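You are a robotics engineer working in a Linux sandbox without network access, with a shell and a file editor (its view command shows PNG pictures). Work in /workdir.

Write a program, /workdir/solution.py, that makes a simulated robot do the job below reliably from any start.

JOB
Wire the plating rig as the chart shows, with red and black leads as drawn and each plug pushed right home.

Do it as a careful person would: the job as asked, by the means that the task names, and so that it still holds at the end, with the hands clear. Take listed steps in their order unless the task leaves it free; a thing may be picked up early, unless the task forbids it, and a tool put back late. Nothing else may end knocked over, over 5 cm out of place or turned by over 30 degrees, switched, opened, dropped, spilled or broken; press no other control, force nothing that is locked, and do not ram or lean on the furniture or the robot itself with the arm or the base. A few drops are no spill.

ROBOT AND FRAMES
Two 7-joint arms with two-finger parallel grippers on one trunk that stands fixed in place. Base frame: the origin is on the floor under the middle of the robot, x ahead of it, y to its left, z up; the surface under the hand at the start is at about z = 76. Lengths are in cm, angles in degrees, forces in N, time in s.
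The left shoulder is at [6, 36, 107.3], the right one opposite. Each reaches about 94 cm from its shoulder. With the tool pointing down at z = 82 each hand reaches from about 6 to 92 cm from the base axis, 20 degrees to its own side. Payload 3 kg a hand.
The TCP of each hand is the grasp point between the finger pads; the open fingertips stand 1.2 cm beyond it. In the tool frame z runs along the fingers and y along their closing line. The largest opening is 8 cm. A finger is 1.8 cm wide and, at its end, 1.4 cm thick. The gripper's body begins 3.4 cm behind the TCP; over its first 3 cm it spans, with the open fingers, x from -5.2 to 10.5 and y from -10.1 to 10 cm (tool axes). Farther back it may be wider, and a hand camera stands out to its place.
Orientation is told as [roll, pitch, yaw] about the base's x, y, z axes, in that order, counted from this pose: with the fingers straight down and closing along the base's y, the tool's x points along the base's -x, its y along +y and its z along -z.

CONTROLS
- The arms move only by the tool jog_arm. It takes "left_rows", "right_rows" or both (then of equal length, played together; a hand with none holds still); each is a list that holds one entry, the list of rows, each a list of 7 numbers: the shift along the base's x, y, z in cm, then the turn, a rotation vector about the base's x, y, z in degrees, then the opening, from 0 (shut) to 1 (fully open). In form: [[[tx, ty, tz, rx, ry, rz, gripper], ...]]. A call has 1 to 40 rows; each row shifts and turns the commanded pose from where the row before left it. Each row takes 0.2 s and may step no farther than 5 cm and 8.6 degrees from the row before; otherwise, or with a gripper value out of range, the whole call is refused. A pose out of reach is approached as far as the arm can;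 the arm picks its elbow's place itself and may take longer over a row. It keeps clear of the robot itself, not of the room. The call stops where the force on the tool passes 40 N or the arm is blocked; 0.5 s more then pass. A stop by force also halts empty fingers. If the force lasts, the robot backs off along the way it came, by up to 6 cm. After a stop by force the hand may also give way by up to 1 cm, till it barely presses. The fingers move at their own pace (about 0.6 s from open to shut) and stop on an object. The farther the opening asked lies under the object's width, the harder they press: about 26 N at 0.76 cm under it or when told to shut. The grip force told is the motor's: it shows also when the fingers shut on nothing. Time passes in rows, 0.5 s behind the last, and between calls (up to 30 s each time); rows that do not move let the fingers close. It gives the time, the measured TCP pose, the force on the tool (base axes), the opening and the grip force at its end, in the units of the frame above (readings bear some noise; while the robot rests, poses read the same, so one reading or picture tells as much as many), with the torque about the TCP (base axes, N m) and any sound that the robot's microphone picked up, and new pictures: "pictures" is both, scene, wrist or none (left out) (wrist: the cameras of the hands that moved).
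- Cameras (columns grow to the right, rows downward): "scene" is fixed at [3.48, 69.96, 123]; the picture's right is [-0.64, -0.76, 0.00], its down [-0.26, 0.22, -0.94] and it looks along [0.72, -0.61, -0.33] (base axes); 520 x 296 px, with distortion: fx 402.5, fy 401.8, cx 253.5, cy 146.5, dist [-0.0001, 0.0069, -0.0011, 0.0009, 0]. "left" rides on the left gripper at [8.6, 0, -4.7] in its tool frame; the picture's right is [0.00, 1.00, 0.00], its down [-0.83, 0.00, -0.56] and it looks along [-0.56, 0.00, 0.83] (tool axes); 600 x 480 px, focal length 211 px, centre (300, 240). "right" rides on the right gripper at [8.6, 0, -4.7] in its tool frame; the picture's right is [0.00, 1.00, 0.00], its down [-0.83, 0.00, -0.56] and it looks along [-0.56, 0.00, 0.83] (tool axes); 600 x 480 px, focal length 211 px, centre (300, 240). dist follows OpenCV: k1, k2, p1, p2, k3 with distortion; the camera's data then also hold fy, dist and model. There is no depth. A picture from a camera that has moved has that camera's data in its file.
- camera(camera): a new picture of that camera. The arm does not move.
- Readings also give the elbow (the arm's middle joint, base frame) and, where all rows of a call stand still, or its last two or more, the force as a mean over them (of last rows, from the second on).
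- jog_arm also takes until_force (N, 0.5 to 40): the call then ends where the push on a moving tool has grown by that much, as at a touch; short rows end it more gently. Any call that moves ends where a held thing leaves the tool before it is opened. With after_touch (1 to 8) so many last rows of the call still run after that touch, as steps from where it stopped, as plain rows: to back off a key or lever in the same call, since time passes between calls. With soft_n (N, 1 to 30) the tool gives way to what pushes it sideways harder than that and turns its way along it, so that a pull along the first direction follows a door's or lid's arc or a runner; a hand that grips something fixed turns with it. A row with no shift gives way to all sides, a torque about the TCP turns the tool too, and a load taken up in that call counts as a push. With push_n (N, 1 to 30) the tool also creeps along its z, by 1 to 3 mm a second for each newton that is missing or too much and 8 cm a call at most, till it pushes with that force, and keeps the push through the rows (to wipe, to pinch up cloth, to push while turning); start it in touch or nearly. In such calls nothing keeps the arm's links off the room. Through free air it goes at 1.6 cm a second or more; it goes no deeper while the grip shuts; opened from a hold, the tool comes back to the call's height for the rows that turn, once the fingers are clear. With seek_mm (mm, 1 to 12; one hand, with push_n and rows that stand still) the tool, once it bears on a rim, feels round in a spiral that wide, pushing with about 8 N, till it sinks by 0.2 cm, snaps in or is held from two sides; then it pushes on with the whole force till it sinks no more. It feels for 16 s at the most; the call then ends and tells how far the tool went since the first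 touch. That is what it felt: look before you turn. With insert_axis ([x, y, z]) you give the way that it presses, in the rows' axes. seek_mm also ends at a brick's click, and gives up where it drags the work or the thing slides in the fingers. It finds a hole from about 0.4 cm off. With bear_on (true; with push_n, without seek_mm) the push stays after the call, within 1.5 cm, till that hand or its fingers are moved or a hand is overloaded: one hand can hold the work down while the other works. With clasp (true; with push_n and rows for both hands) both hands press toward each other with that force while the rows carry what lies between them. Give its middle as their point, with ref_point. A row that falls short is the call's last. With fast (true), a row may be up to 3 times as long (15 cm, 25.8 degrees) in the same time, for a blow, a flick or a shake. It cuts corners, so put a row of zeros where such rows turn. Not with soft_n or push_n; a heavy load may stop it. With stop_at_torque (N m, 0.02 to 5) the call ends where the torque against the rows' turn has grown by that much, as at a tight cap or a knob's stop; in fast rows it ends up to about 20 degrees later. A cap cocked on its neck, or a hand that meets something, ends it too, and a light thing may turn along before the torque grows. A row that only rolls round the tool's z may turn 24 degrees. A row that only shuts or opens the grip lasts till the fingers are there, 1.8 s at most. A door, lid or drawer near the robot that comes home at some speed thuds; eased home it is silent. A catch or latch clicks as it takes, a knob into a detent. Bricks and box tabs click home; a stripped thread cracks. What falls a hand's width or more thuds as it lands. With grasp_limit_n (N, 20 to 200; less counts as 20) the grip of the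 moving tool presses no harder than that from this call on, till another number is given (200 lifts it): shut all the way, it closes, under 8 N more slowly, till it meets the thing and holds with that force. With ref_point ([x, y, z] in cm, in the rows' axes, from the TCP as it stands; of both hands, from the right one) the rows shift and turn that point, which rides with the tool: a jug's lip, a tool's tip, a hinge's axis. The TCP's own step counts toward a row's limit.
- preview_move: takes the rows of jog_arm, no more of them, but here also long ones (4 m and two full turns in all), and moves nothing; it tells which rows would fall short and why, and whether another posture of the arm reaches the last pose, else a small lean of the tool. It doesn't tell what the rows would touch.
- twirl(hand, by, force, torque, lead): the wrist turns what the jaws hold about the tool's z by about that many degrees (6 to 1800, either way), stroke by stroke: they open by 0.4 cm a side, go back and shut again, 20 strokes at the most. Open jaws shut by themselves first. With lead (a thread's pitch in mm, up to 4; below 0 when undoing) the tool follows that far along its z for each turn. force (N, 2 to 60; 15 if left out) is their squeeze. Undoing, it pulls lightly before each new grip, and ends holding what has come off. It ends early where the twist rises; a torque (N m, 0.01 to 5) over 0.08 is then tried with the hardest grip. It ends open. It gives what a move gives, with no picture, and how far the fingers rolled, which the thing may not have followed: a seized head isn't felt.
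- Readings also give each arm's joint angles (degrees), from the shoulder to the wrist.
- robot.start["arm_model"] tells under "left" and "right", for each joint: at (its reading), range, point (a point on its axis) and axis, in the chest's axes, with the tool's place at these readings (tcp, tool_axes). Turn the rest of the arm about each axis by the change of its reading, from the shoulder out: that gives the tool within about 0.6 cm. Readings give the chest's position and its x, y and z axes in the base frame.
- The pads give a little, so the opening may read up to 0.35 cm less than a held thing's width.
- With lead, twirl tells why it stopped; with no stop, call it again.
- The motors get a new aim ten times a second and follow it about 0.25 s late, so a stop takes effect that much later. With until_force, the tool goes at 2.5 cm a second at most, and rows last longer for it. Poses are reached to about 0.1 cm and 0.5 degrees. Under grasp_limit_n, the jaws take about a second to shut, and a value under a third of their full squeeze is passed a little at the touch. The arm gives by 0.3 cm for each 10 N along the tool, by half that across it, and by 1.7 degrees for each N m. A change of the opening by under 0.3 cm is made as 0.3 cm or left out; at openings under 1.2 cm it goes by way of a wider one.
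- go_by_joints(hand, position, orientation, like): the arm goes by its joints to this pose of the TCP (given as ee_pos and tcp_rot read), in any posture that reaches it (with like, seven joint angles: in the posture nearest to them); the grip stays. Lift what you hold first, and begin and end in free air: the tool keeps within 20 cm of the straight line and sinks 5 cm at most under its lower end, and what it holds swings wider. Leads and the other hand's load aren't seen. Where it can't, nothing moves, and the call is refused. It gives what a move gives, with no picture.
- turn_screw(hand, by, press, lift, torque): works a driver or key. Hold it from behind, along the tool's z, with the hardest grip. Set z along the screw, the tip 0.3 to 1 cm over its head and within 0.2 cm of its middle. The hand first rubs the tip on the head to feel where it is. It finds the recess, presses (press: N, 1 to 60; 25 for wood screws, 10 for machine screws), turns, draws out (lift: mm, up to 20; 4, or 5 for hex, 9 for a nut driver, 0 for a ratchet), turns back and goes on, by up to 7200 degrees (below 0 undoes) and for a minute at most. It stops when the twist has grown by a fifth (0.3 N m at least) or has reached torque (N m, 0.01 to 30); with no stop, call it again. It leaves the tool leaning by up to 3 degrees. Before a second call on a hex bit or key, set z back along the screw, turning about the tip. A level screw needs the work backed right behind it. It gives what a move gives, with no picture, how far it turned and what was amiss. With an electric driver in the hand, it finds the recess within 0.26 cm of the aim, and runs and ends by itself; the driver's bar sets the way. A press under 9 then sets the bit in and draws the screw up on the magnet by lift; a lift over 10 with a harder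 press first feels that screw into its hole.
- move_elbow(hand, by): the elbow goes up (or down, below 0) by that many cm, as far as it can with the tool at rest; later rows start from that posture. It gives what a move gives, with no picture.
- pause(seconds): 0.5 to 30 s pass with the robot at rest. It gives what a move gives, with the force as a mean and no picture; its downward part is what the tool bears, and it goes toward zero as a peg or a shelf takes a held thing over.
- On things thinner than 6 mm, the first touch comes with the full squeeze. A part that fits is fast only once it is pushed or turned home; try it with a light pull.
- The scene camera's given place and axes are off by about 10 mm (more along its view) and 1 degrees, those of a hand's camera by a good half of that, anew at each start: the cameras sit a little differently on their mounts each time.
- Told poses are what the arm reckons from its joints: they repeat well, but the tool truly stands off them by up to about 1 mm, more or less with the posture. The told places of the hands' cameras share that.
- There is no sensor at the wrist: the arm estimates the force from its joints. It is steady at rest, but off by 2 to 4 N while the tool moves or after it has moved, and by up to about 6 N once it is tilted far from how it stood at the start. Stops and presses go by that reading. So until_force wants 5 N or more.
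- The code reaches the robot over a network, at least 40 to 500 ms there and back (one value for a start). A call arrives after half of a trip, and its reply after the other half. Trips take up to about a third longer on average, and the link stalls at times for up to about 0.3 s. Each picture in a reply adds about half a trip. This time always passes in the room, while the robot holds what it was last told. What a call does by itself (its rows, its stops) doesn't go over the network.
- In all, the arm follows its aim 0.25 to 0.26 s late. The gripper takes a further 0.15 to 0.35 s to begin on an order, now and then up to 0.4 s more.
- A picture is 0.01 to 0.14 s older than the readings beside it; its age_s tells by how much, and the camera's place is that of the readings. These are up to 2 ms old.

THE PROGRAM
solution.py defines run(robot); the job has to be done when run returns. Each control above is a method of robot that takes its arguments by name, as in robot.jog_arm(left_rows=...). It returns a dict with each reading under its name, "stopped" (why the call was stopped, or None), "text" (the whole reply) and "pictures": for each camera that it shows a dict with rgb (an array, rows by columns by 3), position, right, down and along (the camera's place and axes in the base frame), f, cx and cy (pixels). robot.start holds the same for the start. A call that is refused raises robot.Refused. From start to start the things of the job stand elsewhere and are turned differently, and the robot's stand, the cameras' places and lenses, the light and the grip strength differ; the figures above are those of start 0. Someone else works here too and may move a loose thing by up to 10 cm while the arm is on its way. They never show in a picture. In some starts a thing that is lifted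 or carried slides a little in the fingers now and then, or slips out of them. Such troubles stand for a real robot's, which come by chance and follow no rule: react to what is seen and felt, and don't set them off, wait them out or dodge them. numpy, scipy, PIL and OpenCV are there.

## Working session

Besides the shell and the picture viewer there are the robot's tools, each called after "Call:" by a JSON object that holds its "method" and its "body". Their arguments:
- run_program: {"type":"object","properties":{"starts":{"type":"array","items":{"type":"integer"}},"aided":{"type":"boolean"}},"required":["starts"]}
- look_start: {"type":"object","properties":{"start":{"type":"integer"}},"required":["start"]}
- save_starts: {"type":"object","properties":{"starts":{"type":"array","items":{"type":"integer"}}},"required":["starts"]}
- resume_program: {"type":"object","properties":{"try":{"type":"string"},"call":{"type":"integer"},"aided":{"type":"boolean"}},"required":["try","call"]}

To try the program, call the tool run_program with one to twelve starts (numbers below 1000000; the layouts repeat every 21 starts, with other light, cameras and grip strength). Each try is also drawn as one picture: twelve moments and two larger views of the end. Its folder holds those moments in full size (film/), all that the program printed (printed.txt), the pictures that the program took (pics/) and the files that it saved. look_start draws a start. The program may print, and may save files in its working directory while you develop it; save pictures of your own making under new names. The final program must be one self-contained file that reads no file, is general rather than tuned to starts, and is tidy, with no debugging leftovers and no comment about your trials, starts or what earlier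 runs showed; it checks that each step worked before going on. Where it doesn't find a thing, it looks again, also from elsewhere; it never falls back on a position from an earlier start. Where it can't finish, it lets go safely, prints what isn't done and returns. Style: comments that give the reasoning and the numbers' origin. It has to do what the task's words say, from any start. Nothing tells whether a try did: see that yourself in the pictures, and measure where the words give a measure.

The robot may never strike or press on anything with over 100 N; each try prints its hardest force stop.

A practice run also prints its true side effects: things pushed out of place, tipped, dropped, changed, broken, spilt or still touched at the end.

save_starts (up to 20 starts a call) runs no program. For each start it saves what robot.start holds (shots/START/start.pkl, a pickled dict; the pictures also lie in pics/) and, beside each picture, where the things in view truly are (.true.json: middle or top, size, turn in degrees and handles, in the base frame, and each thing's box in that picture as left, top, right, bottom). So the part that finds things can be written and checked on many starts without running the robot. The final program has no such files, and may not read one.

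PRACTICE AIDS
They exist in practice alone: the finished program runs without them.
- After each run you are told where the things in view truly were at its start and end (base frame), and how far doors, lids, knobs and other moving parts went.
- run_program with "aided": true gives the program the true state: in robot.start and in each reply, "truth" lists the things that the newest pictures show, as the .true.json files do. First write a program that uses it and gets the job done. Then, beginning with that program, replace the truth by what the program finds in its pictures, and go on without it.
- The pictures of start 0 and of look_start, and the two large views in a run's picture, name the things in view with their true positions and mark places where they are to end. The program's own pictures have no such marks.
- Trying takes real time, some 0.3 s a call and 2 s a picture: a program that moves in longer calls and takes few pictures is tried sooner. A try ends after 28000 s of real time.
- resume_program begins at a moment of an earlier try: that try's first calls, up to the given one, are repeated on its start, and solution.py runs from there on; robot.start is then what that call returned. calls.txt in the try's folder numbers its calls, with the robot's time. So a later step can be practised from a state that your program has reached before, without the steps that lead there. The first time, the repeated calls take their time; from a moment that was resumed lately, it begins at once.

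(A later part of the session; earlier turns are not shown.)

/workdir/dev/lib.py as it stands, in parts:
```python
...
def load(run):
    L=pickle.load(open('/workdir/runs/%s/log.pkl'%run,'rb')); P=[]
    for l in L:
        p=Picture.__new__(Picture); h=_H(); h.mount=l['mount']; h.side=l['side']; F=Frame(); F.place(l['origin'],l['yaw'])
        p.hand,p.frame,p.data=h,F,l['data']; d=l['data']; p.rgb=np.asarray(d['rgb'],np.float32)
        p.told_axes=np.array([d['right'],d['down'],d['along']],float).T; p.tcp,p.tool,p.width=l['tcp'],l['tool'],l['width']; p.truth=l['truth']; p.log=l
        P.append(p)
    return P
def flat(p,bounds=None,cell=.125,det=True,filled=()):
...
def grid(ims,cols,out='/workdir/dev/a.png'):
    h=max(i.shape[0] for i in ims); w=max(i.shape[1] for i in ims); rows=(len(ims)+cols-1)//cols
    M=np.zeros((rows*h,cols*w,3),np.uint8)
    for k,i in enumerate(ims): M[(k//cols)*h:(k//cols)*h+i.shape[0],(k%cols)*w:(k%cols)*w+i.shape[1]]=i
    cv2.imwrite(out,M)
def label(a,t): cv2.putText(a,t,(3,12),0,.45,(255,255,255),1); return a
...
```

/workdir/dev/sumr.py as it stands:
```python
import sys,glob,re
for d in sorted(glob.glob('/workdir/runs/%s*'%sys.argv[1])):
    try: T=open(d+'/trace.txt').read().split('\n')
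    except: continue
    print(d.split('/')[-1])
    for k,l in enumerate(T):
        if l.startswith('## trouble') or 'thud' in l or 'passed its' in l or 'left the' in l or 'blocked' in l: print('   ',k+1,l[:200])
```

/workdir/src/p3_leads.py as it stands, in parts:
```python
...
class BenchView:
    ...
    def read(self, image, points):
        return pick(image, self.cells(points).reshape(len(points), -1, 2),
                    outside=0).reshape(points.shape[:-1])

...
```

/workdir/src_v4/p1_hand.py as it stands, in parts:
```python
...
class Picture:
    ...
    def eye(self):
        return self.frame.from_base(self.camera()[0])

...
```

Call:
{"method": "run_program", "body": {"starts": [325,346,367,329,350,371,315,326,327,335]}}

```text
start 325: the program ran to its end; ended at 935 s after 422 calls; force stops 0; side effects: none; picture: runs/029_start325/film.png
truly, at the start (base frame, cm): red lead middle [68.8, -9.6, 76.4]; red plug middle [62.8, 9.6, 76.6], turned -164.0 degrees; red plug middle [70.5, -29.4, 76.6], turned -7.0 degrees; black lead middle [65.0, 12.4, 76.5]; black plug middle [66.3, 32.6, 76.6], turned 180.0 degrees; black plug middle [62.3, -7.6, 76.6], turned -14.0 degrees; red lead middle [67.8, 3.7, 76.3]; red plug middle [68.0, 23.8, 76.6], turned 178.0 degrees; red plug middle [64.3, -16.0, 76.6], turned -19.0 degrees; black lead middle [75.4, 6.6, 76.3]; black plug middle [74.3, 26.8, 76.6], turned -174.0 degrees; black plug middle [76.7, -13.5, 76.6], turned 6.0 degrees; red lead middle [72.2, -2.0, 76.4]; red plug middle [62.8, 15.2, 76.7], turned -131.0 degrees; red plug middle [75.9, -21.6, 76.6], turned 5.0 degrees; plating rig middle [82.8, 3.0, 81.1], turned -90.0 degrees
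truly, at the end (base frame, cm): red lead middle [68.6, 18.0, 78.2]; red plug middle [77.9, 6.5, 79.8], turned -93.0 degrees; black lead middle [67.7, 4.5, 77.9]; black plug middle [77.8, 13.7, 79.8], turned -89.0 degrees; black plug middle [77.9, -3.8, 79.8], turned -91.0 degrees; red lead middle [67.9, -7.5, 78.0]; red plug middle [77.9, 1.9, 79.8], turned -88.0 degrees; red plug middle [77.9, -16.5, 79.8], turned 92.0 degrees; black lead middle [67.3, -14.8, 77.9]; black plug middle [77.9, -8.3, 79.8], turned -89.0 degrees; black plug middle [78.0, -21.2, 79.8], turned -121.0 degrees; red lead middle [66.9, 21.2, 78.0]
truly, parts that move: caliper jaw slides from 0 (shut) to 130 (open) mm: -0 at the start, -0 to -0 on the way, -0 at the end
done: all five leads are plugged in as the chart shows
troubles 0 rakes 1 relays 3 snaps 10 thuds 0 untwist 2 repush 0

start 346: the program ran to its end; ended at 865 s after 421 calls; force stops 0; side effects: none; picture: runs/029_start346/film.png
truly, at the start (base frame, cm): red lead middle [68.8, -9.6, 76.4]; red plug middle [62.8, 9.6, 76.6], turned -164.0 degrees; red plug middle [70.5, -29.4, 76.6], turned -7.0 degrees; black lead middle [65.0, 12.4, 76.5]; black plug middle [66.3, 32.6, 76.6], turned 180.0 degrees; black plug middle [62.3, -7.6, 76.6], turned -14.0 degrees; red lead middle [67.8, 3.7, 76.3]; red plug middle [68.0, 23.8, 76.6], turned 178.0 degrees; red plug middle [64.3, -16.0, 76.6], turned -19.0 degrees; black lead middle [75.4, 6.6, 76.3]; black plug middle [74.3, 26.8, 76.6], turned -174.0 degrees; black plug middle [76.7, -13.5, 76.6], turned 6.0 degrees; red lead middle [72.2, -2.0, 76.4]; red plug middle [62.8, 15.2, 76.7], turned -131.0 degrees; red plug middle [75.9, -21.6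, 76.6], turned 5.0 degrees; caliper jaw middle [86.1, -34.3, 77.0], slid to -0.0 (shut 0.0, open 13.0)
truly, at the end (base frame, cm): red lead middle [68.8, 17.8, 77.8]; red plug middle [78.0, 6.4, 79.8], turned -96.0 degrees; black lead middle [67.9, 4.7, 78.0]; black plug middle [77.9, 13.6, 79.8], turned 91.0 degrees; black plug middle [78.1, -3.8, 79.8], turned 90.0 degrees; red lead middle [68.0, -7.7, 78.0]; red plug middle [78.0, 1.8, 79.8], turned -88.0 degrees; red plug middle [78.2, -16.6, 79.8], turned 102.0 degrees; black lead middle [67.5, -14.9, 77.9]; black plug middle [78.1, -8.4, 79.8], turned -87.0 degrees; black plug middle [78.2, -21.2, 79.8], turned 96.0 degrees; red lead middle [67.0, 21.0, 78.0]; red plug middle [77.9, 18.2, 79.8], turned -91.0 degrees
truly, parts that move: caliper jaw slides from 0 (shut) to 130 (open) mm: -0 at the start, -0 to -0 on the way, -0 at the end
done: all five leads are plugged in as the chart shows
troubles 0 rakes 1 relays 3 snaps 10 thuds 0 untwist 2 repush 0

start 367: the program ran to its end; ended at 870 s after 422 calls; force stops 0; side effects: none; picture: runs/029_start367/film.png
truly, at the start (base frame, cm): red lead middle [68.8, -9.6, 76.4]; red plug middle [62.8, 9.6, 76.6], turned -164.0 degrees; red plug middle [70.5, -29.4, 76.6], turned -7.0 degrees; black lead middle [65.0, 12.4, 76.5]; black plug middle [66.3, 32.6, 76.6], turned 180.0 degrees; black plug middle [62.3, -7.6, 76.6], turned -14.0 degrees; red lead middle [67.8, 3.7, 76.3]; red plug middle [68.0, 23.8, 76.6], turned 178.0 degrees; red plug middle [64.3, -16.0, 76.6], turned -19.0 degrees; black lead middle [75.4, 6.6, 76.3]; black plug middle [74.3, 26.8, 76.6], turned -174.0 degrees; black plug middle [76.7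, -13.5, 76.6], turned 6.0 degrees; red lead middle [72.2, -2.0, 76.4]; red plug middle [62.8, 15.2, 76.7], turned -131.0 degrees; red plug middle [75.9, -21.6, 76.6], turned 5.0 degrees; caliper jaw middle [86.1, -34.3, 77.0], slid to -0.0 (shut 0.0, open 13.0)
truly, at the end (base frame, cm): red lead middle [68.6, 18.0, 77.9]; red plug middle [77.8, 6.5, 79.8], turned 95.0 degrees; black lead middle [67.7, 4.7, 77.9]; black plug middle [77.8, 13.7, 79.8], turned 90.0 degrees; black plug middle [77.8, -3.7, 79.8], turned 90.0 degrees; red lead middle [67.5, -7.7, 78.2]; red plug middle [77.7, 1.9, 79.8], turned -90.0 degrees; red plug middle [77.7, -16.5, 79.8], turned -90.0 degrees; black lead middle [67.1, -14.8, 77.9]; black plug middle [77.8, -8.3, 79.8], turned -90.0 degrees; black plug middle [77.8, -21.1, 79.8], turned -95.0 degrees; red lead middle [66.9, 21.2, 78.0]; red plug middle [77.8, 18.3, 79.8], turned -93.0 degrees
truly, parts that move: caliper jaw slides from 0 (shut) to 130 (open) mm: -0 at the start, -0 to -0 on the way, -0 at the end; right wing nut turns from 0 (shut) to 1440 (open) degrees: -0 at the start, -0 to -0 on the way, -0 at the end; left wing nut turns from 0 (shut) to 1440 (open) degrees: -0 at the start, -0 to -0 on the way, -0 at the end
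done: all five leads are plugged in as the chart shows
troubles 0 rakes 1 relays 3 snaps 10 thuds 0 untwist 2 repush 0

start 329: the program ran to its end; ended at 907 s after 419 calls; force stops 0; side effects: none; picture: runs/029_start329/film.png
truly, at the start (base frame, cm): red lead middle [65.3, 1.4, 76.5]; red plug middle [76.6, 16.6, 76.8], turned 130.0 degrees; red plug middle [62.6, -17.9, 76.6], turned -2.0 degrees; black lead middle [64.4, 16.9, 76.3]; black plug middle [62.6, 37.0, 76.6], turned -177.0 degrees; black plug middle [63.9, -3.1, 76.6], turned -12.0 degrees; red lead middle [67.2, -0.5, 76.3]; red plug middle [68.5, 19.7, 76.6], turned 175.0 degrees; red plug middle [65.8, -20.6, 76.6], turned -3.0 degrees; black lead middle [73.5, 11.8, 76.3]; black plug middle [76.2, 31.7, 76.6], turned 178.0 degrees; black plug middle [72.8, -8.1, 76.6], turned 149.0 degrees; red lead middle [74.5, 4.0, 76.3]; red plug middle [74.3, 24.2, 76.7], turned -165.0 degrees; red plug middle [74.6, -16.2, 76.6], turned 1.0 degrees; plating rig middle [82.8, 8.0, 81.1], turned -90.0 degrees
truly, at the end (base frame, cm): red lead middle [67.7, -2.4, 77.9]; red plug middle [77.8, 6.9, 79.8], turned -90.0 degrees; red plug middle [77.8, -11.5, 79.8], turned -90.0 degrees; black lead middle [67.6, 9.8, 77.9]; black plug middle [77.8, 18.7, 79.8], turned -89.0 degrees; black plug middle [77.8, 1.3, 79.8], turned -92.0 degrees; red lead middle [66.9, 26.8, 78.3]; red plug middle [77.8, 30.2, 79.8], turned -59.0 degrees; red plug middle [77.8, 23.3, 79.8], turned -89.0 degrees; black lead middle [67.2, -9.7, 77.9]; black plug middle [77.8, -3.3, 79.8], turned -89.0 degrees; black plug middle [77.8, -16.1, 79.8], turned 103.0 degrees; red lead middle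 [68.6, 23.0, 78.1]; red plug middle [77.8, 34.8, 79.8], turned -88.0 degrees; red plug middle [77.8, 11.5, 79.8], turned 93.0 degrees
truly, parts that move: caliper jaw slides from 0 (shut) to 130 (open) mm: -0 at the start, -0 to -0 on the way, -0 at the end
done: all five leads are plugged in as the chart shows
troubles 0 rakes 4 relays 2 snaps 10 thuds 0 untwist 2 repush 0

start 350: the program ran to its end; ended at 895 s after 438 calls; force stops 0; side effects: none; picture: runs/029_start350/film.png
truly, at the start (base frame, cm): red lead middle [65.3, 1.4, 76.5]; red plug middle [76.6, 16.6, 76.8], turned 130.0 degrees; red plug middle [62.6, -17.9, 76.6], turned -2.0 degrees; black lead middle [64.4, 16.9, 76.3]; black plug middle [62.6, 37.0, 76.6], turned -177.0 degrees; black plug middle [63.9, -3.1, 76.6], turned -12.0 degrees; red lead middle [67.2, -0.5, 76.3]; red plug middle [68.5, 19.7, 76.6], turned 175.0 degrees; red plug middle [65.8, -20.6, 76.6], turned -3.0 degrees; black lead middle [73.5, 11.8, 76.3]; black plug middle [76.2, 31.7, 76.6], turned 178.0 degrees; black plug middle [72.8, -8.1, 76.6], turned 149.0 degrees; red lead middle [74.5, 4.0, 76.3]; red plug middle [74.3, 24.2, 76.7], turned -165.0 degrees; red plug middle [74.6, -16.2, 76.6], turned 1.0 degrees; wiring chart middle [94.2, 34.5, 89.6], turned -90.0 degrees
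truly, at the end (base frame, cm): red lead middle [68.5, 23.0, 78.1]; red plug middle [77.7, 34.8, 79.8], turned -85.0 degrees; red plug middle [77.7, 11.5, 79.8], turned 125.0 degrees; black lead middle [67.6, 9.9, 77.9]; black plug middle [77.8, 18.7, 79.8], turned -78.0 degrees; black plug middle [77.8, 1.3, 79.8], turned 94.0 degrees; red lead middle [66.8, 26.7, 78.2]; red plug middle [77.8, 30.2, 79.8], turned -91.0 degrees; red plug middle [77.7, 23.3, 79.8], turned -90.0 degrees; black lead middle [67.1, -9.7, 78.1]; black plug middle [77.8, -3.3, 79.8], turned -90.0 degrees; black plug middle [77.9, -16.1, 79.8], turned -90.0 degrees; red lead middle [67.7, -2.5, 78.1]; red plug middle [77.8, 6.9, 79.8], turned -88.0 degrees; red plug middle [77.8, -11.5, 79.8], turned 93.0 degrees
truly, parts that move: right wing nut turns from 0 (shut) to 1440 (open) degrees: -0 at the start, -0 to -0 on the way, -0 at the end; caliper jaw slides from 0 (shut) to 130 (open) mm: -0 at the start, -0 to -0 on the way, -0 at the end; left wing nut turns from 0 (shut) to 1440 (open) degrees: -0 at the start, -0 to -0 on the way, -0 at the end
done: all five leads are plugged in as the chart shows
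troubles 0 rakes 4 relays 1 snaps 10 thuds 0 untwist 1 repush 1

start 371: the program ran to its end; ended at 1087 s after 465 calls; force stops 0; side effects: none; picture: runs/029_start371/film.png
truly, at the start (base frame, cm): red lead middle [65.3, 1.4, 76.5]; red plug middle [76.6, 16.6, 76.8], turned 130.0 degrees; red plug middle [62.6, -17.9, 76.6], turned -2.0 degrees; black lead middle [64.4, 16.9, 76.3]; black plug middle [62.6, 37.0, 76.6], turned -177.0 degrees; black plug middle [63.9, -3.1, 76.6], turned -12.0 degrees; red lead middle [67.2, -0.5, 76.3]; red plug middle [68.5, 19.7, 76.6], turned 175.0 degrees; red plug middle [65.8, -20.6, 76.6], turned -3.0 degrees; black lead middle [73.5, 11.8, 76.3]; black plug middle [76.2, 31.7, 76.6], turned 178.0 degrees; black plug middle [72.8, -8.1, 76.6], turned 149.0 degrees; red lead middle [74.5, 4.0, 76.3]; red plug middle [74.3, 24.2, 76.7], turned -165.0 degrees; red plug middle [74.6, -16.2, 76.6], turned 1.0 degrees
truly, at the end (base frame, cm): red lead middle [67.6, -2.4, 77.9]; red plug middle [77.8, 6.9, 79.8], turned -90.0 degrees; red plug middle [77.8, -11.5, 79.8], turned -90.0 degrees; black lead middle [67.6, 9.8, 77.9]; black plug middle [77.8, 18.7, 79.8], turned -89.0 degrees; black plug middle [77.8, 1.3, 79.8], turned -91.0 degrees; red lead middle [66.8, 26.6, 78.2]; red plug middle [77.8, 30.2, 79.8], turned -91.0 degrees; red plug middle [77.8, 23.3, 79.8], turned -90.0 degrees; black lead middle [67.1, -9.9, 77.9]; black plug middle [77.8, -3.3, 79.8], turned -89.0 degrees; black plug middle [77.8, -16.1, 79.8], turned -96.0 degrees; red lead middle [68.5, 23.0, 78.1]; red plug middle [77.8, 34.8, 79.8], turned -90.0 degrees; red plug middle [77.7, 11.5, 79.8],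 turned -94.0 degrees
truly, parts that move: caliper jaw slides from 0 (shut) to 130 (open) mm: -0 at the start, -0 to -0 on the way, -0 at the end
done: all five leads are plugged in as the chart shows
troubles 0 rakes 5 relays 3 snaps 10 thuds 0 untwist 2 repush 2

start 315: the program ran to its end; ended at 1012 s after 453 calls; force stops 0; side effects: none; picture: runs/029_start315/film.png
truly, at the start (base frame, cm): red lead middle [62.9, -3.1, 76.3]; red plug middle [63.1, 17.1, 76.6], turned 179.0 degrees; red plug middle [62.8, -23.3, 76.6], turned 0.0 degrees; black lead middle [67.1, 8.1, 76.3]; black plug middle [68.5, 28.3, 76.6], turned 168.0 degrees; black plug middle [65.8, -12.1, 76.6], turned 4.0 degrees; red lead middle [67.9, -2.6, 76.3]; red plug middle [68.8, 17.5, 76.6], turned 177.0 degrees; red plug middle [67.3, -22.8, 76.6], turned -2.0 degrees; black lead middle [72.6, 6.7, 76.3]; black plug middle [72.9, 26.9, 76.6], turned -2.0 degrees; black plug middle [72.3, -13.4, 76.6], turned 178.0 degrees; red lead middle [71.9, -0.9, 76.6]; red plug middle [76.6, 18.7, 76.6], turned 165.0 degrees; red plug middle [70.5, -20.9, 76.6], turned 3.0 degrees; caliper jaw middle [86.1, -34.3, 77.0], slid to -0.0 (shut 0.0, open 13.0)
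truly, at the end (base frame, cm): red lead middle [68.6, 18.0, 78.1]; red plug middle [77.8, 29.8, 79.8], turned -88.0 degrees; red plug middle [77.8, 6.5, 79.8], turned 91.0 degrees; black lead middle [67.6, 4.6, 77.9]; black plug middle [77.8, 13.7, 79.8], turned 88.0 degrees; black plug middle [77.8, -3.7, 79.8], turned 91.0 degrees; red lead middle [66.9, 22.0, 78.3]; red plug middle [77.8, 25.2, 79.8], turned -89.0 degrees; red plug middle [77.8, 18.3, 79.8], turned -89.0 degrees; black lead middle [67.2, -14.8, 77.9]; black plug middle [77.8, -8.3, 79.8], turned -89.0 degrees; black plug middle [77.8, -21.1, 79.8], turned -94.0 degrees; red lead middle [67.7, -7.4, 78.0]; red plug middle [77.8, 1.9, 79.8], turned -85.0 degrees; red plug middle [77.8, -16.5, 79.8], turned 94.0 degrees
truly, parts that move: caliper jaw slides from 0 (shut) to 130 (open) mm: -0 at the start, -0 to -0 on the way, -0 at the end; right wing nut turns from 0 (shut) to 1440 (open) degrees: -0 at the start, -0 to -0 on the way, -0 at the end; left wing nut turns from 0 (shut) to 1440 (open) degrees: -0 at the start, -0 to -0 on the way, -0 at the end
done: all five leads are plugged in as the chart shows
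troubles 0 rakes 5 relays 2 snaps 10 thuds 0 untwist 1 repush 0

start 326: the program ran to its end; ended at 963 s after 478 calls; force stops 0; side effects: none; picture: runs/029_start326/film.png
truly, at the start (base frame, cm): red lead middle [61.9, -9.2, 76.3]; red plug middle [61.4, 11.0, 76.6], turned -179.0 degrees; red plug middle [62.6, -29.4, 76.6], turned 2.0 degrees; black lead middle [75.3, 3.0, 76.3]; black plug middle [74.7, 23.1, 76.6], turned 179.0 degrees; black plug middle [75.8, -17.2, 76.6], turned 7.0 degrees; red lead middle [65.0, 0.3, 76.3]; red plug middle [63.0, 20.3, 76.6], turned -175.0 degrees; red plug middle [67.3, -19.8, 76.6], turned 7.0 degrees; black lead middle [70.7, 4.5, 76.3]; black plug middle [70.3, 24.7, 76.6], turned 173.0 degrees; black plug middle [71.1, -15.7, 76.6], turned 10.0 degrees; red lead middle [72.8, -7.1, 76.4]; red plug middle [65.2, 11.0, 76.6], turned -141.0 degrees; red plug middle [74.2, -27.0, 76.6], turned -1.0 degrees; plating rig middle [82.8, -2.0, 81.1], turned -90.0 degrees
truly, at the end (base frame, cm): red lead middle [68.9, 12.8, 78.0]; red plug middle [78.2, 24.8, 79.8], turned -90.0 degrees; red plug middle [78.1, 1.5, 79.8], turned -91.0 degrees; black lead middle [67.4, -19.8, 77.9]; black plug middle [78.0, -13.3, 79.8], turned -90.0 degrees; black plug middle [78.0, -26.1, 79.8], turned -92.0 degrees; red lead middle [67.3, 16.3, 78.0]; red plug middle [78.2, 20.2, 79.8], turned -86.0 degrees; red plug middle [78.2, 13.3, 79.8], turned 92.0 degrees; black lead middle [67.9, -0.1, 77.8]; black plug middle [78.1, 8.7, 79.8], turned -88.0 degrees; black plug middle [78.1, -8.7, 79.8], turned 92.0 degrees; red lead middle [68.1, -12.3, 78.1]; red plug middle [78.1, -3.1, 79.8],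 turned 90.0 degrees; red plug middle [78.0, -21.5, 79.8], turned 89.0 degrees
truly, parts that move: caliper jaw slides from 0 (shut) to 130 (open) mm: -0 at the start, -0 to -0 on the way, -0 at the end; right wing nut turns from 0 (shut) to 1440 (open) degrees: -0 at the start, -0 to -0 on the way, -0 at the end; left wing nut turns from 0 (shut) to 1440 (open) degrees: -0 at the start, -0 to -0 on the way, -0 at the end; washer on the stud slides from 0 (shut) to 7 (open) mm: 0 at the start, 0 to 0 on the way, 0 at the end
done: all five leads are plugged in as the chart shows
troubles 0 rakes 2 relays 1 snaps 10 thuds 0 untwist 4 repush 4

start 327: the program ran to its end; ended at 1010 s after 515 calls; force stops 0; side effects: none; picture: runs/029_start327/film.png
truly, at the start (base frame, cm): red lead middle [62.3, 3.2, 76.3]; red plug middle [61.8, 23.4, 76.6], turned 1.0 degrees; red plug middle [62.2, -17.0, 76.7], turned 177.0 degrees; black lead middle [66.8, 9.4, 76.4]; black plug middle [67.6, 29.6, 76.6], turned -3.0 degrees; black plug middle [65.3, -10.8, 76.6], turned 177.0 degrees; red lead middle [67.6, -1.9, 76.3]; red plug middle [68.7, 18.3, 76.6], turned 177.0 degrees; red plug middle [66.6, -22.1, 76.6], turned -2.0 degrees; black lead middle [69.7, 6.0, 76.5]; black plug middle [70.9, 25.9, 76.6], turned 1.0 degrees; black plug middle [62.2, -12.1, 77.2], turned 146.0 degrees; red lead middle [72.7, -4.4, 76.3]; red plug middle [74.1, 15.7, 76.6], turned 176.0 degrees; red plug middle [71.5, -24.6, 76.6], turned -5.0 degrees; plating rig middle [82.8, 3.0, 81.1], turned -90.0 degrees
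truly, at the end (base frame, cm): red lead middle [66.9, 21.5, 77.9]; red plug middle [77.8, 18.3, 79.8], turned 93.0 degrees; black lead middle [67.2, -14.9, 77.9]; black plug middle [77.8, -8.3, 79.8], turned -88.0 degrees; black plug middle [77.9, -21.1, 79.8], turned 93.0 degrees; red lead middle [68.7, 18.0, 78.0]; red plug middle [77.7, 29.8, 79.8], turned 89.0 degrees; red plug middle [77.8, 6.5, 79.8], turned 90.0 degrees; black lead middle [67.6, 4.9, 77.9]; black plug middle [77.8, 13.7, 79.8], turned -88.0 degrees; black plug middle [77.8, -3.7, 79.8], turned 92.0 degrees; red lead middle [67.8, -7.5, 77.8]; red plug middle [77.8, 1.9, 79.8], turned -89.0 degrees; red plug middle [77.9, -16.5, 79.8], turned -92.0 degrees
truly, parts that move: caliper jaw slides from 0 (shut) to 130 (open) mm: -0 at the start, -0 to -0 on the way, -0 at the end
done: all five leads are plugged in as the chart shows
troubles 2 rakes 3 relays 3 snaps 10 thuds 0 untwist 3 repush 0

start 335: the program ran to its end; ended at 929 s after 464 calls; force stops 0; side effects: none; picture: runs/029_start335/film.png
truly, at the start (base frame, cm): red lead middle [62.3, -12.0, 76.3]; red plug middle [62.9, 8.2, 76.6], turned 178.0 degrees; red plug middle [61.9, -32.2, 76.6], turned -1.0 degrees; black lead middle [65.7, -5.2, 76.3]; black plug middle [66.0, 15.0, 76.6], turned 175.0 degrees; black plug middle [65.4, -25.4, 76.6], turned 3.0 degrees; red lead middle [75.1, -0.7, 76.4]; red plug middle [75.1, 19.5, 76.6], turned -180.0 degrees; red plug middle [76.7, -20.8, 76.6], turned 7.0 degrees; black lead middle [71.7, -4.0, 76.3]; black plug middle [71.7, 16.2, 76.6], turned 176.0 degrees; black plug middle [71.7, -24.2, 76.6], turned 4.0 degrees; red lead middle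 [75.4, -9.8, 76.3]; red plug middle [76.3, 10.0, 76.6], turned -171.0 degrees; red plug middle [74.8, -29.6, 76.6], turned 12.0 degrees
truly, at the end (base frame, cm): red lead middle [67.0, 11.0, 78.0]; red plug middle [77.9, 15.1, 79.8], turned -89.0 degrees; red plug middle [78.0, 8.2, 79.8], turned -90.0 degrees; black lead middle [68.0, -5.3, 77.9]; black plug middle [78.1, 3.6, 79.8], turned -89.0 degrees; black plug middle [78.3, -13.8, 79.8], turned -92.0 degrees; red lead middle [68.8, 7.8, 78.2]; red plug middle [77.8, 19.7, 79.8], turned 81.0 degrees; red plug middle [78.2, -3.6, 79.8], turned 92.0 degrees; black lead middle [67.8, -25.1, 77.9]; black plug middle [78.3, -18.4, 79.8], turned -88.0 degrees; black plug middle [78.5, -31.2, 79.8], turned 99.0 degrees; red lead middle [68.3, -17.7, 77.8]; red plug middle [78.2, -8.2, 79.8], turned -89.0 degrees; red plug middle [78.5, -26.6, 79.8], turned -92.0 degrees
truly, parts that move: caliper jaw slides from 0 (shut) to 130 (open) mm: -0 at the start, -0 to -0 on the way, -0 at the end; right wing nut turns from 0 (shut) to 1440 (open) degrees: -0 at the start, -0 to -0 on the way, -0 at the end
done: all five leads are plugged in as the chart shows
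troubles 0 rakes 3 relays 2 snaps 10 thuds 0 untwist 2 repush 2
```

```bash
cd /workdir; python3 dev/sumr.py 029; cat > dev/sv5.py <<'E'
# the y=14 surveys of the staging phase: sv5.py run,run cols maxcount
exec(open('/workdir/dev/lib.py').read())
ims=[]; cols=int(sys.argv[2]); n=int(sys.argv[3])
for run in sys.argv[1].split(','):
    P=load(run); row=[]
    for k,p in enumerate(P):
        if p.tcp[2]>95 and abs(p.eye[1]-14)<8 and k>7 and len(row)<n:
            im,v=flat(p,((-23,1),(-24,40)),.17,False); row.append(label(im,'%s #%d'%(run[9:],k)))
    ims+=row+[row[0]*0]*(n-len(row))
grid(ims,cols)
E
python3 dev/sv5.py 029_start329,029_start350,029_start371,029_start327,029_start325 5 10
```

```text
029_start315
029_start325
029_start326
029_start327
    342 ## trouble: there is no room for the fingers beside the black plug at (-10.2, 42.0)
    375 ## trouble: there is no room for the fingers beside the black plug at (-10.2, 42.0)
029_start329
029_start335
029_start346
029_start350
029_start367
029_start371
```

View /workdir/dev/a.png

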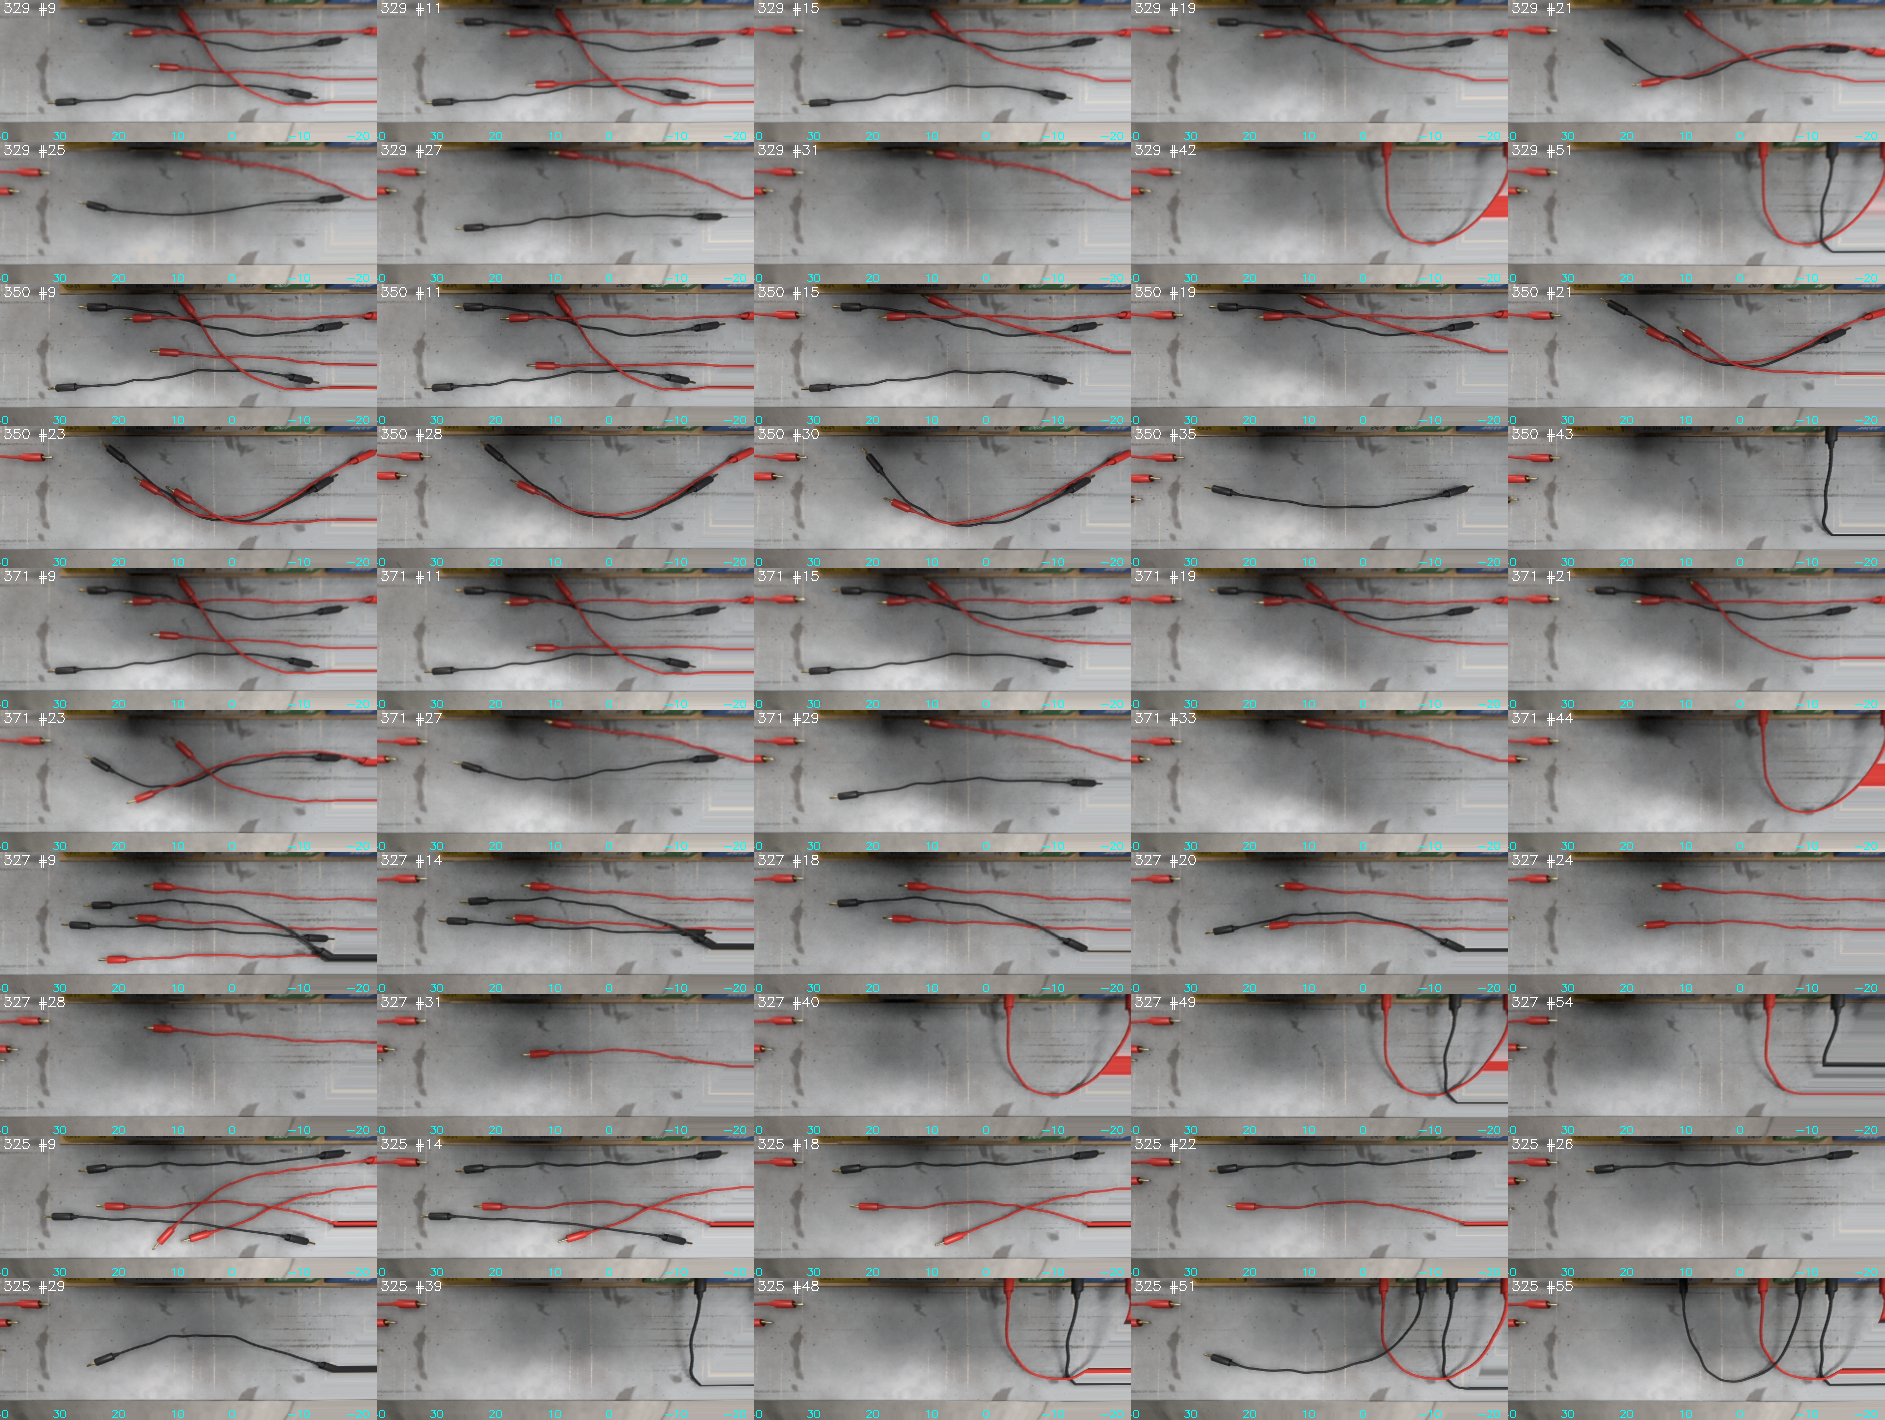

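```bash
cd /workdir; sed -n 308,400p runs/029_start327/trace.txt | cut -c1-170 | sed 's/ J\[.*//' | grep -v '^left n. {} ->.*12.5' | head -70; grep -l -e slipped -e 'left the tool' runs/02*/trace.txt; grep -h '## trouble' runs/02[5-9]*/trace.txt | sed 's/(.*//' | sort | uniq -c
```

```text
look right #47
## gap 7 0.04
## a black plug is home in RHEOSTAT IN
right n12 {} -> [-31.31, -55.01, 31.94, 0.33, -0.1] w2.59 F[-0.1, 0.1, 0.3] t558.4  
left n6 {} -> [-7.03, 45.07, 22.05, 0.13, -0.1] w2.56 F[1.0, 0.6, 0.0] t560.2  
look left #48
left n7 {} -> [-6.95, 13.97, 21.97, 0.21, -0.1] w2.56 F[0.4, 0.3, -0.2] t562.6  
look left #49
## plugs: r(-8.2,39.7) -92 s1.60 c1.00, r(-3.6,34.4) -90 s1.53 c0.23, b(-10.3,41.8) -88 s1.05 c1.00, r(-3.8,74.8) 92 s1.46 c0.27 L, r(-7.2,79.7) 88 s1.10 c0.03 L
## taking b(-10.3,41.8) -88 s1.05 c1.00 left lean 0 back 0 skew 0
left n12 {} -> [-10.33, 42.08, 12.48, -88.48, 0.5] w2.56 F[-0.1, -1.1, 0.5] t566.9  
look left #50
left n1 {} -> [-10.13, 42.43, 8.87, -89.98, -0.5] w2.56 F[-0.1, -1.1, 1.3] t568.1  
left n3 {} -> [-10.15, 42.49, 3.33, -89.98, 0.1] w2.56 F[-0.3, -0.8, 0.7] t569.4  
left n7 {'until_force': 6} -> [-10.14, 42.4, 2.22, -90.08, 0.1] w2.56 F[-0.2, -0.1, 0.8] t571.5 stopped in row 7 (left hand): F changed by as much as was asked; the comma
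left n1 {} -> [-10.22, 42.44, 2.24, -89.98, 0.1] w2.56 F[0.3, -0.1, 2.5] t572.3  
left n3 {} -> [-10.21, 42.44, 2.21, -89.98, 0.2] w5.56 F[0.2, 0.0, 2.9] t573.8  
left n1 {} -> [-10.32, 42.42, 4.03, -89.98, 0.4] w5.56 F[0.8, -0.4, 0.7] t574.7  
look left #51
left n1 {} -> [-10.23, 42.58, 8.78, -89.98, -0.1] w2.56 F[0.8, 0.5, 0.0] t577.3  
left n3 {} -> [-10.15, 42.5, 3.37, -89.98, 0.1] w2.56 F[1.6, -0.2, 0.4] t578.5  
left n7 {'until_force': 6} -> [-10.17, 42.68, 2.19, -89.98, -0.0] w2.56 F[0.6, -0.1, 1.1] t580.7 stopped in row 7 (left hand): F changed by as much as was asked; the comm
left n1 {} -> [-10.26, 42.63, 2.18, -89.98, -0.0] w2.57 F[0.9, 0.4, 2.5] t581.6  
left n3 {} -> [-10.14, 42.61, 2.15, -89.78, -0.0] w5.56 F[0.5, 0.9, 3.3] t583.2  
left n1 {} -> [-10.21, 42.61, 3.96, -89.78, -0.2] w5.56 F[0.0, -0.7, 0.1] t584.1  
left n3 {} -> [-10.2, 42.5, 12.6, -90.38, 0.2] w2.57 F[0.3, -0.4, -0.2] t585.4  
look left #52
left n1 {} -> [-10.17, 42.32, 8.89, -89.88, -0.0] w2.57 F[0.9, -0.9, 1.3] t586.6  
left n3 {} -> [-10.23, 42.26, 3.23, -89.88, -0.3] w2.57 F[-0.4, -1.6, 1.0] t587.8  
left n6 {'until_force': 6} -> [-10.19, 42.3, 2.44, -89.88, 0.2] w2.57 F[0.6, -1.2, 0.3] t589.8 stopped in row 6 (left hand): F changed by as much as was asked; the comman
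left n1 {} -> [-10.16, 42.32, 2.49, -89.88, 0.2] w2.56 F[-0.2, -1.1, 4.1] t590.6  
left n3 {} -> [-10.18, 42.32, 2.47, -89.88, 0.3] w5.56 F[0.2, -1.0, -0.4] t592.7  
left n1 {} -> [-10.28, 42.32, 4.29, -89.88, 0.3] w5.56 F[1.5, -0.3, -0.2] t593.6  
## trouble: there is no room for the fingers beside the black plug at (-10.2, 42.0)
left n3 {} -> [-10.27, 42.31, 4.31, -89.88, 0.3] w5.56 F[1.6, -0.5, 0.2] t594.8  
left n12 {} -> [-6.99, 51.99, 21.98, -0.08, -0.1] w2.57 F[1.3, 0.3, 0.8] t599.7  
look left #53
left n7 {} -> [-7.0, 20.98, 22.05, 0.02, -0.1] w2.57 F[0.2, 0.3, 0.4] t602.0  
look left #54
## plugs: r(-8.1,39.5) -92 s1.57 c1.00, b(-10.2,42.1) -88 s1.37 c1.00, r(-3.6,34.3) -90 s1.45 c0.10, r(-3.7,74.7) 94 s1.51 c0.21 L, r(-7.1,79.8) 90 s1.47 c0.18 L, b(-10.4
## taking b(-10.2,42.1) -88 s1.37 c1.00 left lean 0 back 0 skew 0
left n11 {} -> [-10.32, 42.26, 12.47, -88.27, -0.1] w2.57 F[0.3, -1.3, 1.1] t606.3  
look left #55
left n1 {} -> [-10.08, 42.63, 8.75, -89.57, 0.3] w2.57 F[0.6, -0.5, 0.5] t607.7  
left n3 {} -> [-10.2, 42.59, 3.37, -89.97, -0.4] w2.57 F[0.9, -0.3, 1.1] t609.0  
left n7 {'until_force': 6} -> [-10.1, 42.62, 2.19, -90.07, 0.3] w2.56 F[0.7, -0.8, 1.1] t611.3 stopped in row 7 (left hand): F changed by as much as was asked; the comman
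left n1 {} -> [-10.09, 42.64, 2.18, -89.97, 0.3] w2.56 F[0.6, -0.4, 2.6] t612.1  
left n3 {} -> [-10.1, 42.55, 2.14, -89.97, 0.4] w5.56 F[0.8, 0.0, 2.7] t614.0  
left n1 {} -> [-10.17, 42.64, 3.94, -89.97, 0.1] w5.56 F[2.1, -0.7, -0.1] t614.8  
left n3 {} -> [-10.07, 42.57, 12.63, -89.97, 0.3] w2.56 F[1.6, 0.2, 0.5] t616.1  
look left #56
left n1 {} -> [-10.13, 42.46, 8.83, -89.97, -0.2] w2.56 F[1.2, 0.6, 1.7] t617.3  
left n3 {} -> [-10.16, 42.4, 3.28, -90.57, -0.1] w2.56 F[0.4, -0.4, 0.8] t618.6  
left n7 {'until_force': 6} -> [-10.15, 42.58, 2.2, -89.97, -0.1] w2.56 F[0.1, -0.2, 2.0] t620.9 stopped in row 7 (left hand): F changed by as much as was asked; the comma
left n1 {} -> [-10.18, 42.56, 2.2, -89.97, -0.1] w2.57 F[0.6, 0.3, 4.0] t621.7  
left n3 {} -> [-10.2, 42.57, 2.17, -89.77, 0.1] w5.56 F[-0.1, 0.7, 4.4] t623.4  
left n1 {} -> [-10.23, 42.47, 4.01, -89.87, 0.1] w5.56 F[0.3, -0.6, 0.9] t624.4  
look left #57
left n1 {} -> [-10.16, 42.36, 8.79, -89.87, 0.1] w2.57 F[0.1, -1.5, 1.0] t627.0  
left n3 {} -> [-10.14, 42.35, 3.35, -89.87, -0.0] w2.57 F[-0.2, -0.6, 0.7] t628.3  
left n7 {'until_force': 6} -> [-10.13, 42.34, 2.06, -90.37, 0.1] w2.56 F[-0.7, -0.4, 1.5] t630.6 stopped in row 7 (left hand): F changed by as much as was asked; the comm
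left n1 {} -> [-10.18, 42.34, 2.02, -90.37, 0.1] w2.56 F[-0.7, -0.5, 2.5] t631.4  
left n3 {} -> [-10.12, 42.33, 2.17, -90.37, 0.1] w5.54 F[-0.5, -0.2, 6.6] t633.1  
left n1 {} -> [-10.19, 42.29, 3.93, -90.37, -0.1] w5.56 F[0.0, -0.4, 0.2] t634.1  
## trouble: there is no room for the fingers beside the black plug at (-10.2, 42.0)
left n3 {} -> [-10.18, 42.29, 3.93, -90.37, -0.1] w5.56 F[0.0, -0.3, 0.0] t635.4  
left n5 {} -> [-10.22, 42.26, 12.43, -90.37, -0.0] w5.56 F[0.8, -0.7, 0.8] t637.0  
left n12 {} -> [-6.95, 38.03, 22.07, 0.23, 0.1] w2.56 F[0.4, -0.2, 0.5] t640.1  
look left #58
left n7 {} -> [-6.98, 7.03, 21.99, 0.1, -0.3] w2.56 F[1.5, 0.1, 0.5] t642.5  
     48 ## trouble: no loose black lead is to be seen
      1 ## trouble: the black plug at 
      1 ## trouble: the fingers shut to 1.82 cm on the red plug at 
      1 ## trouble: the left hand stopped in row 7 
      1 ## trouble: the pin did not find RHEOSTAT OUT
      1 ## trouble: the pin did not find TANK CATHODE
      4 ## trouble: there is no room for the fingers beside the black plug at 
      1 ## trouble: there is no room for the fingers beside the red plug at 
```

```bash
cd /workdir; sed -n 400,440p runs/029_start327/trace.txt | grep '^##' | cut -c1-200; grep -n '^## \(taking\|towing\)' runs/029_start327/trace.txt | head -12; python3 - <<'E'
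exec(open('/workdir/dev/lib.py').read())
P=load('029_start327'); ims=[]
for k in (22,26,48,50,52,55,57,59,60):
    p=P[k]; a,v=flat(p,((-18,-2),(32,52)),.05,False); ims.append(label(a,'#%d'%k))
grid(ims,5)
E
```

```text
## handing over at [-11.3   5.5   1.7 -75.    0. ]
## taking b(-11.1,5.0) -76 s1.47 c0.00 left lean 22 back 0 skew 0
## inserting in 6
## pushing 6 from 0.66
## gap 6 0.04
## a black plug is home in RHEOSTAT OUT
## far end of 6: b(-11.7,24.8) 82 s1.55 c0.00
34:## taking r(-17.2,20.2) 90 s1.56 c0.00 left lean 0 back 1 skew 0
42:## towing to [ -3.6  75.2   2.4 -90.  -20. ]
54:## taking r(-10.4,36.4) -106 s1.40 c0.02 left lean 0 back 0 skew 0
72:## taking b(-10.8,26.4) 88 s1.51 c0.00 left lean 0 back 1 skew 0
80:## towing to [-15.   85.7   1.7 -90.    0. ]
108:## taking b(-12.2,24.2) 100 s1.49 c0.00 left lean 0 back 1 skew 0
116:## towing to [-11.2  82.2   1.7 -90.    0. ]
133:## taking r(-11.3,15.2) 96 s1.56 c0.00 left lean 0 back 1 skew 0
141:## towing to [ -7.4  78.7   2.4 -90.  -20. ]
177:## taking r(-12.4,-27.4) -98 s1.50 c0.00 right lean 22 back 0 skew 15
215:## taking r(-11.6,11.9) 76 s1.58 c0.00 right lean 22 back 0 skew 0
244:## taking b(-15.2,45.4) -90 s1.14 c0.00 left lean 22 back 0 skew 0
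```

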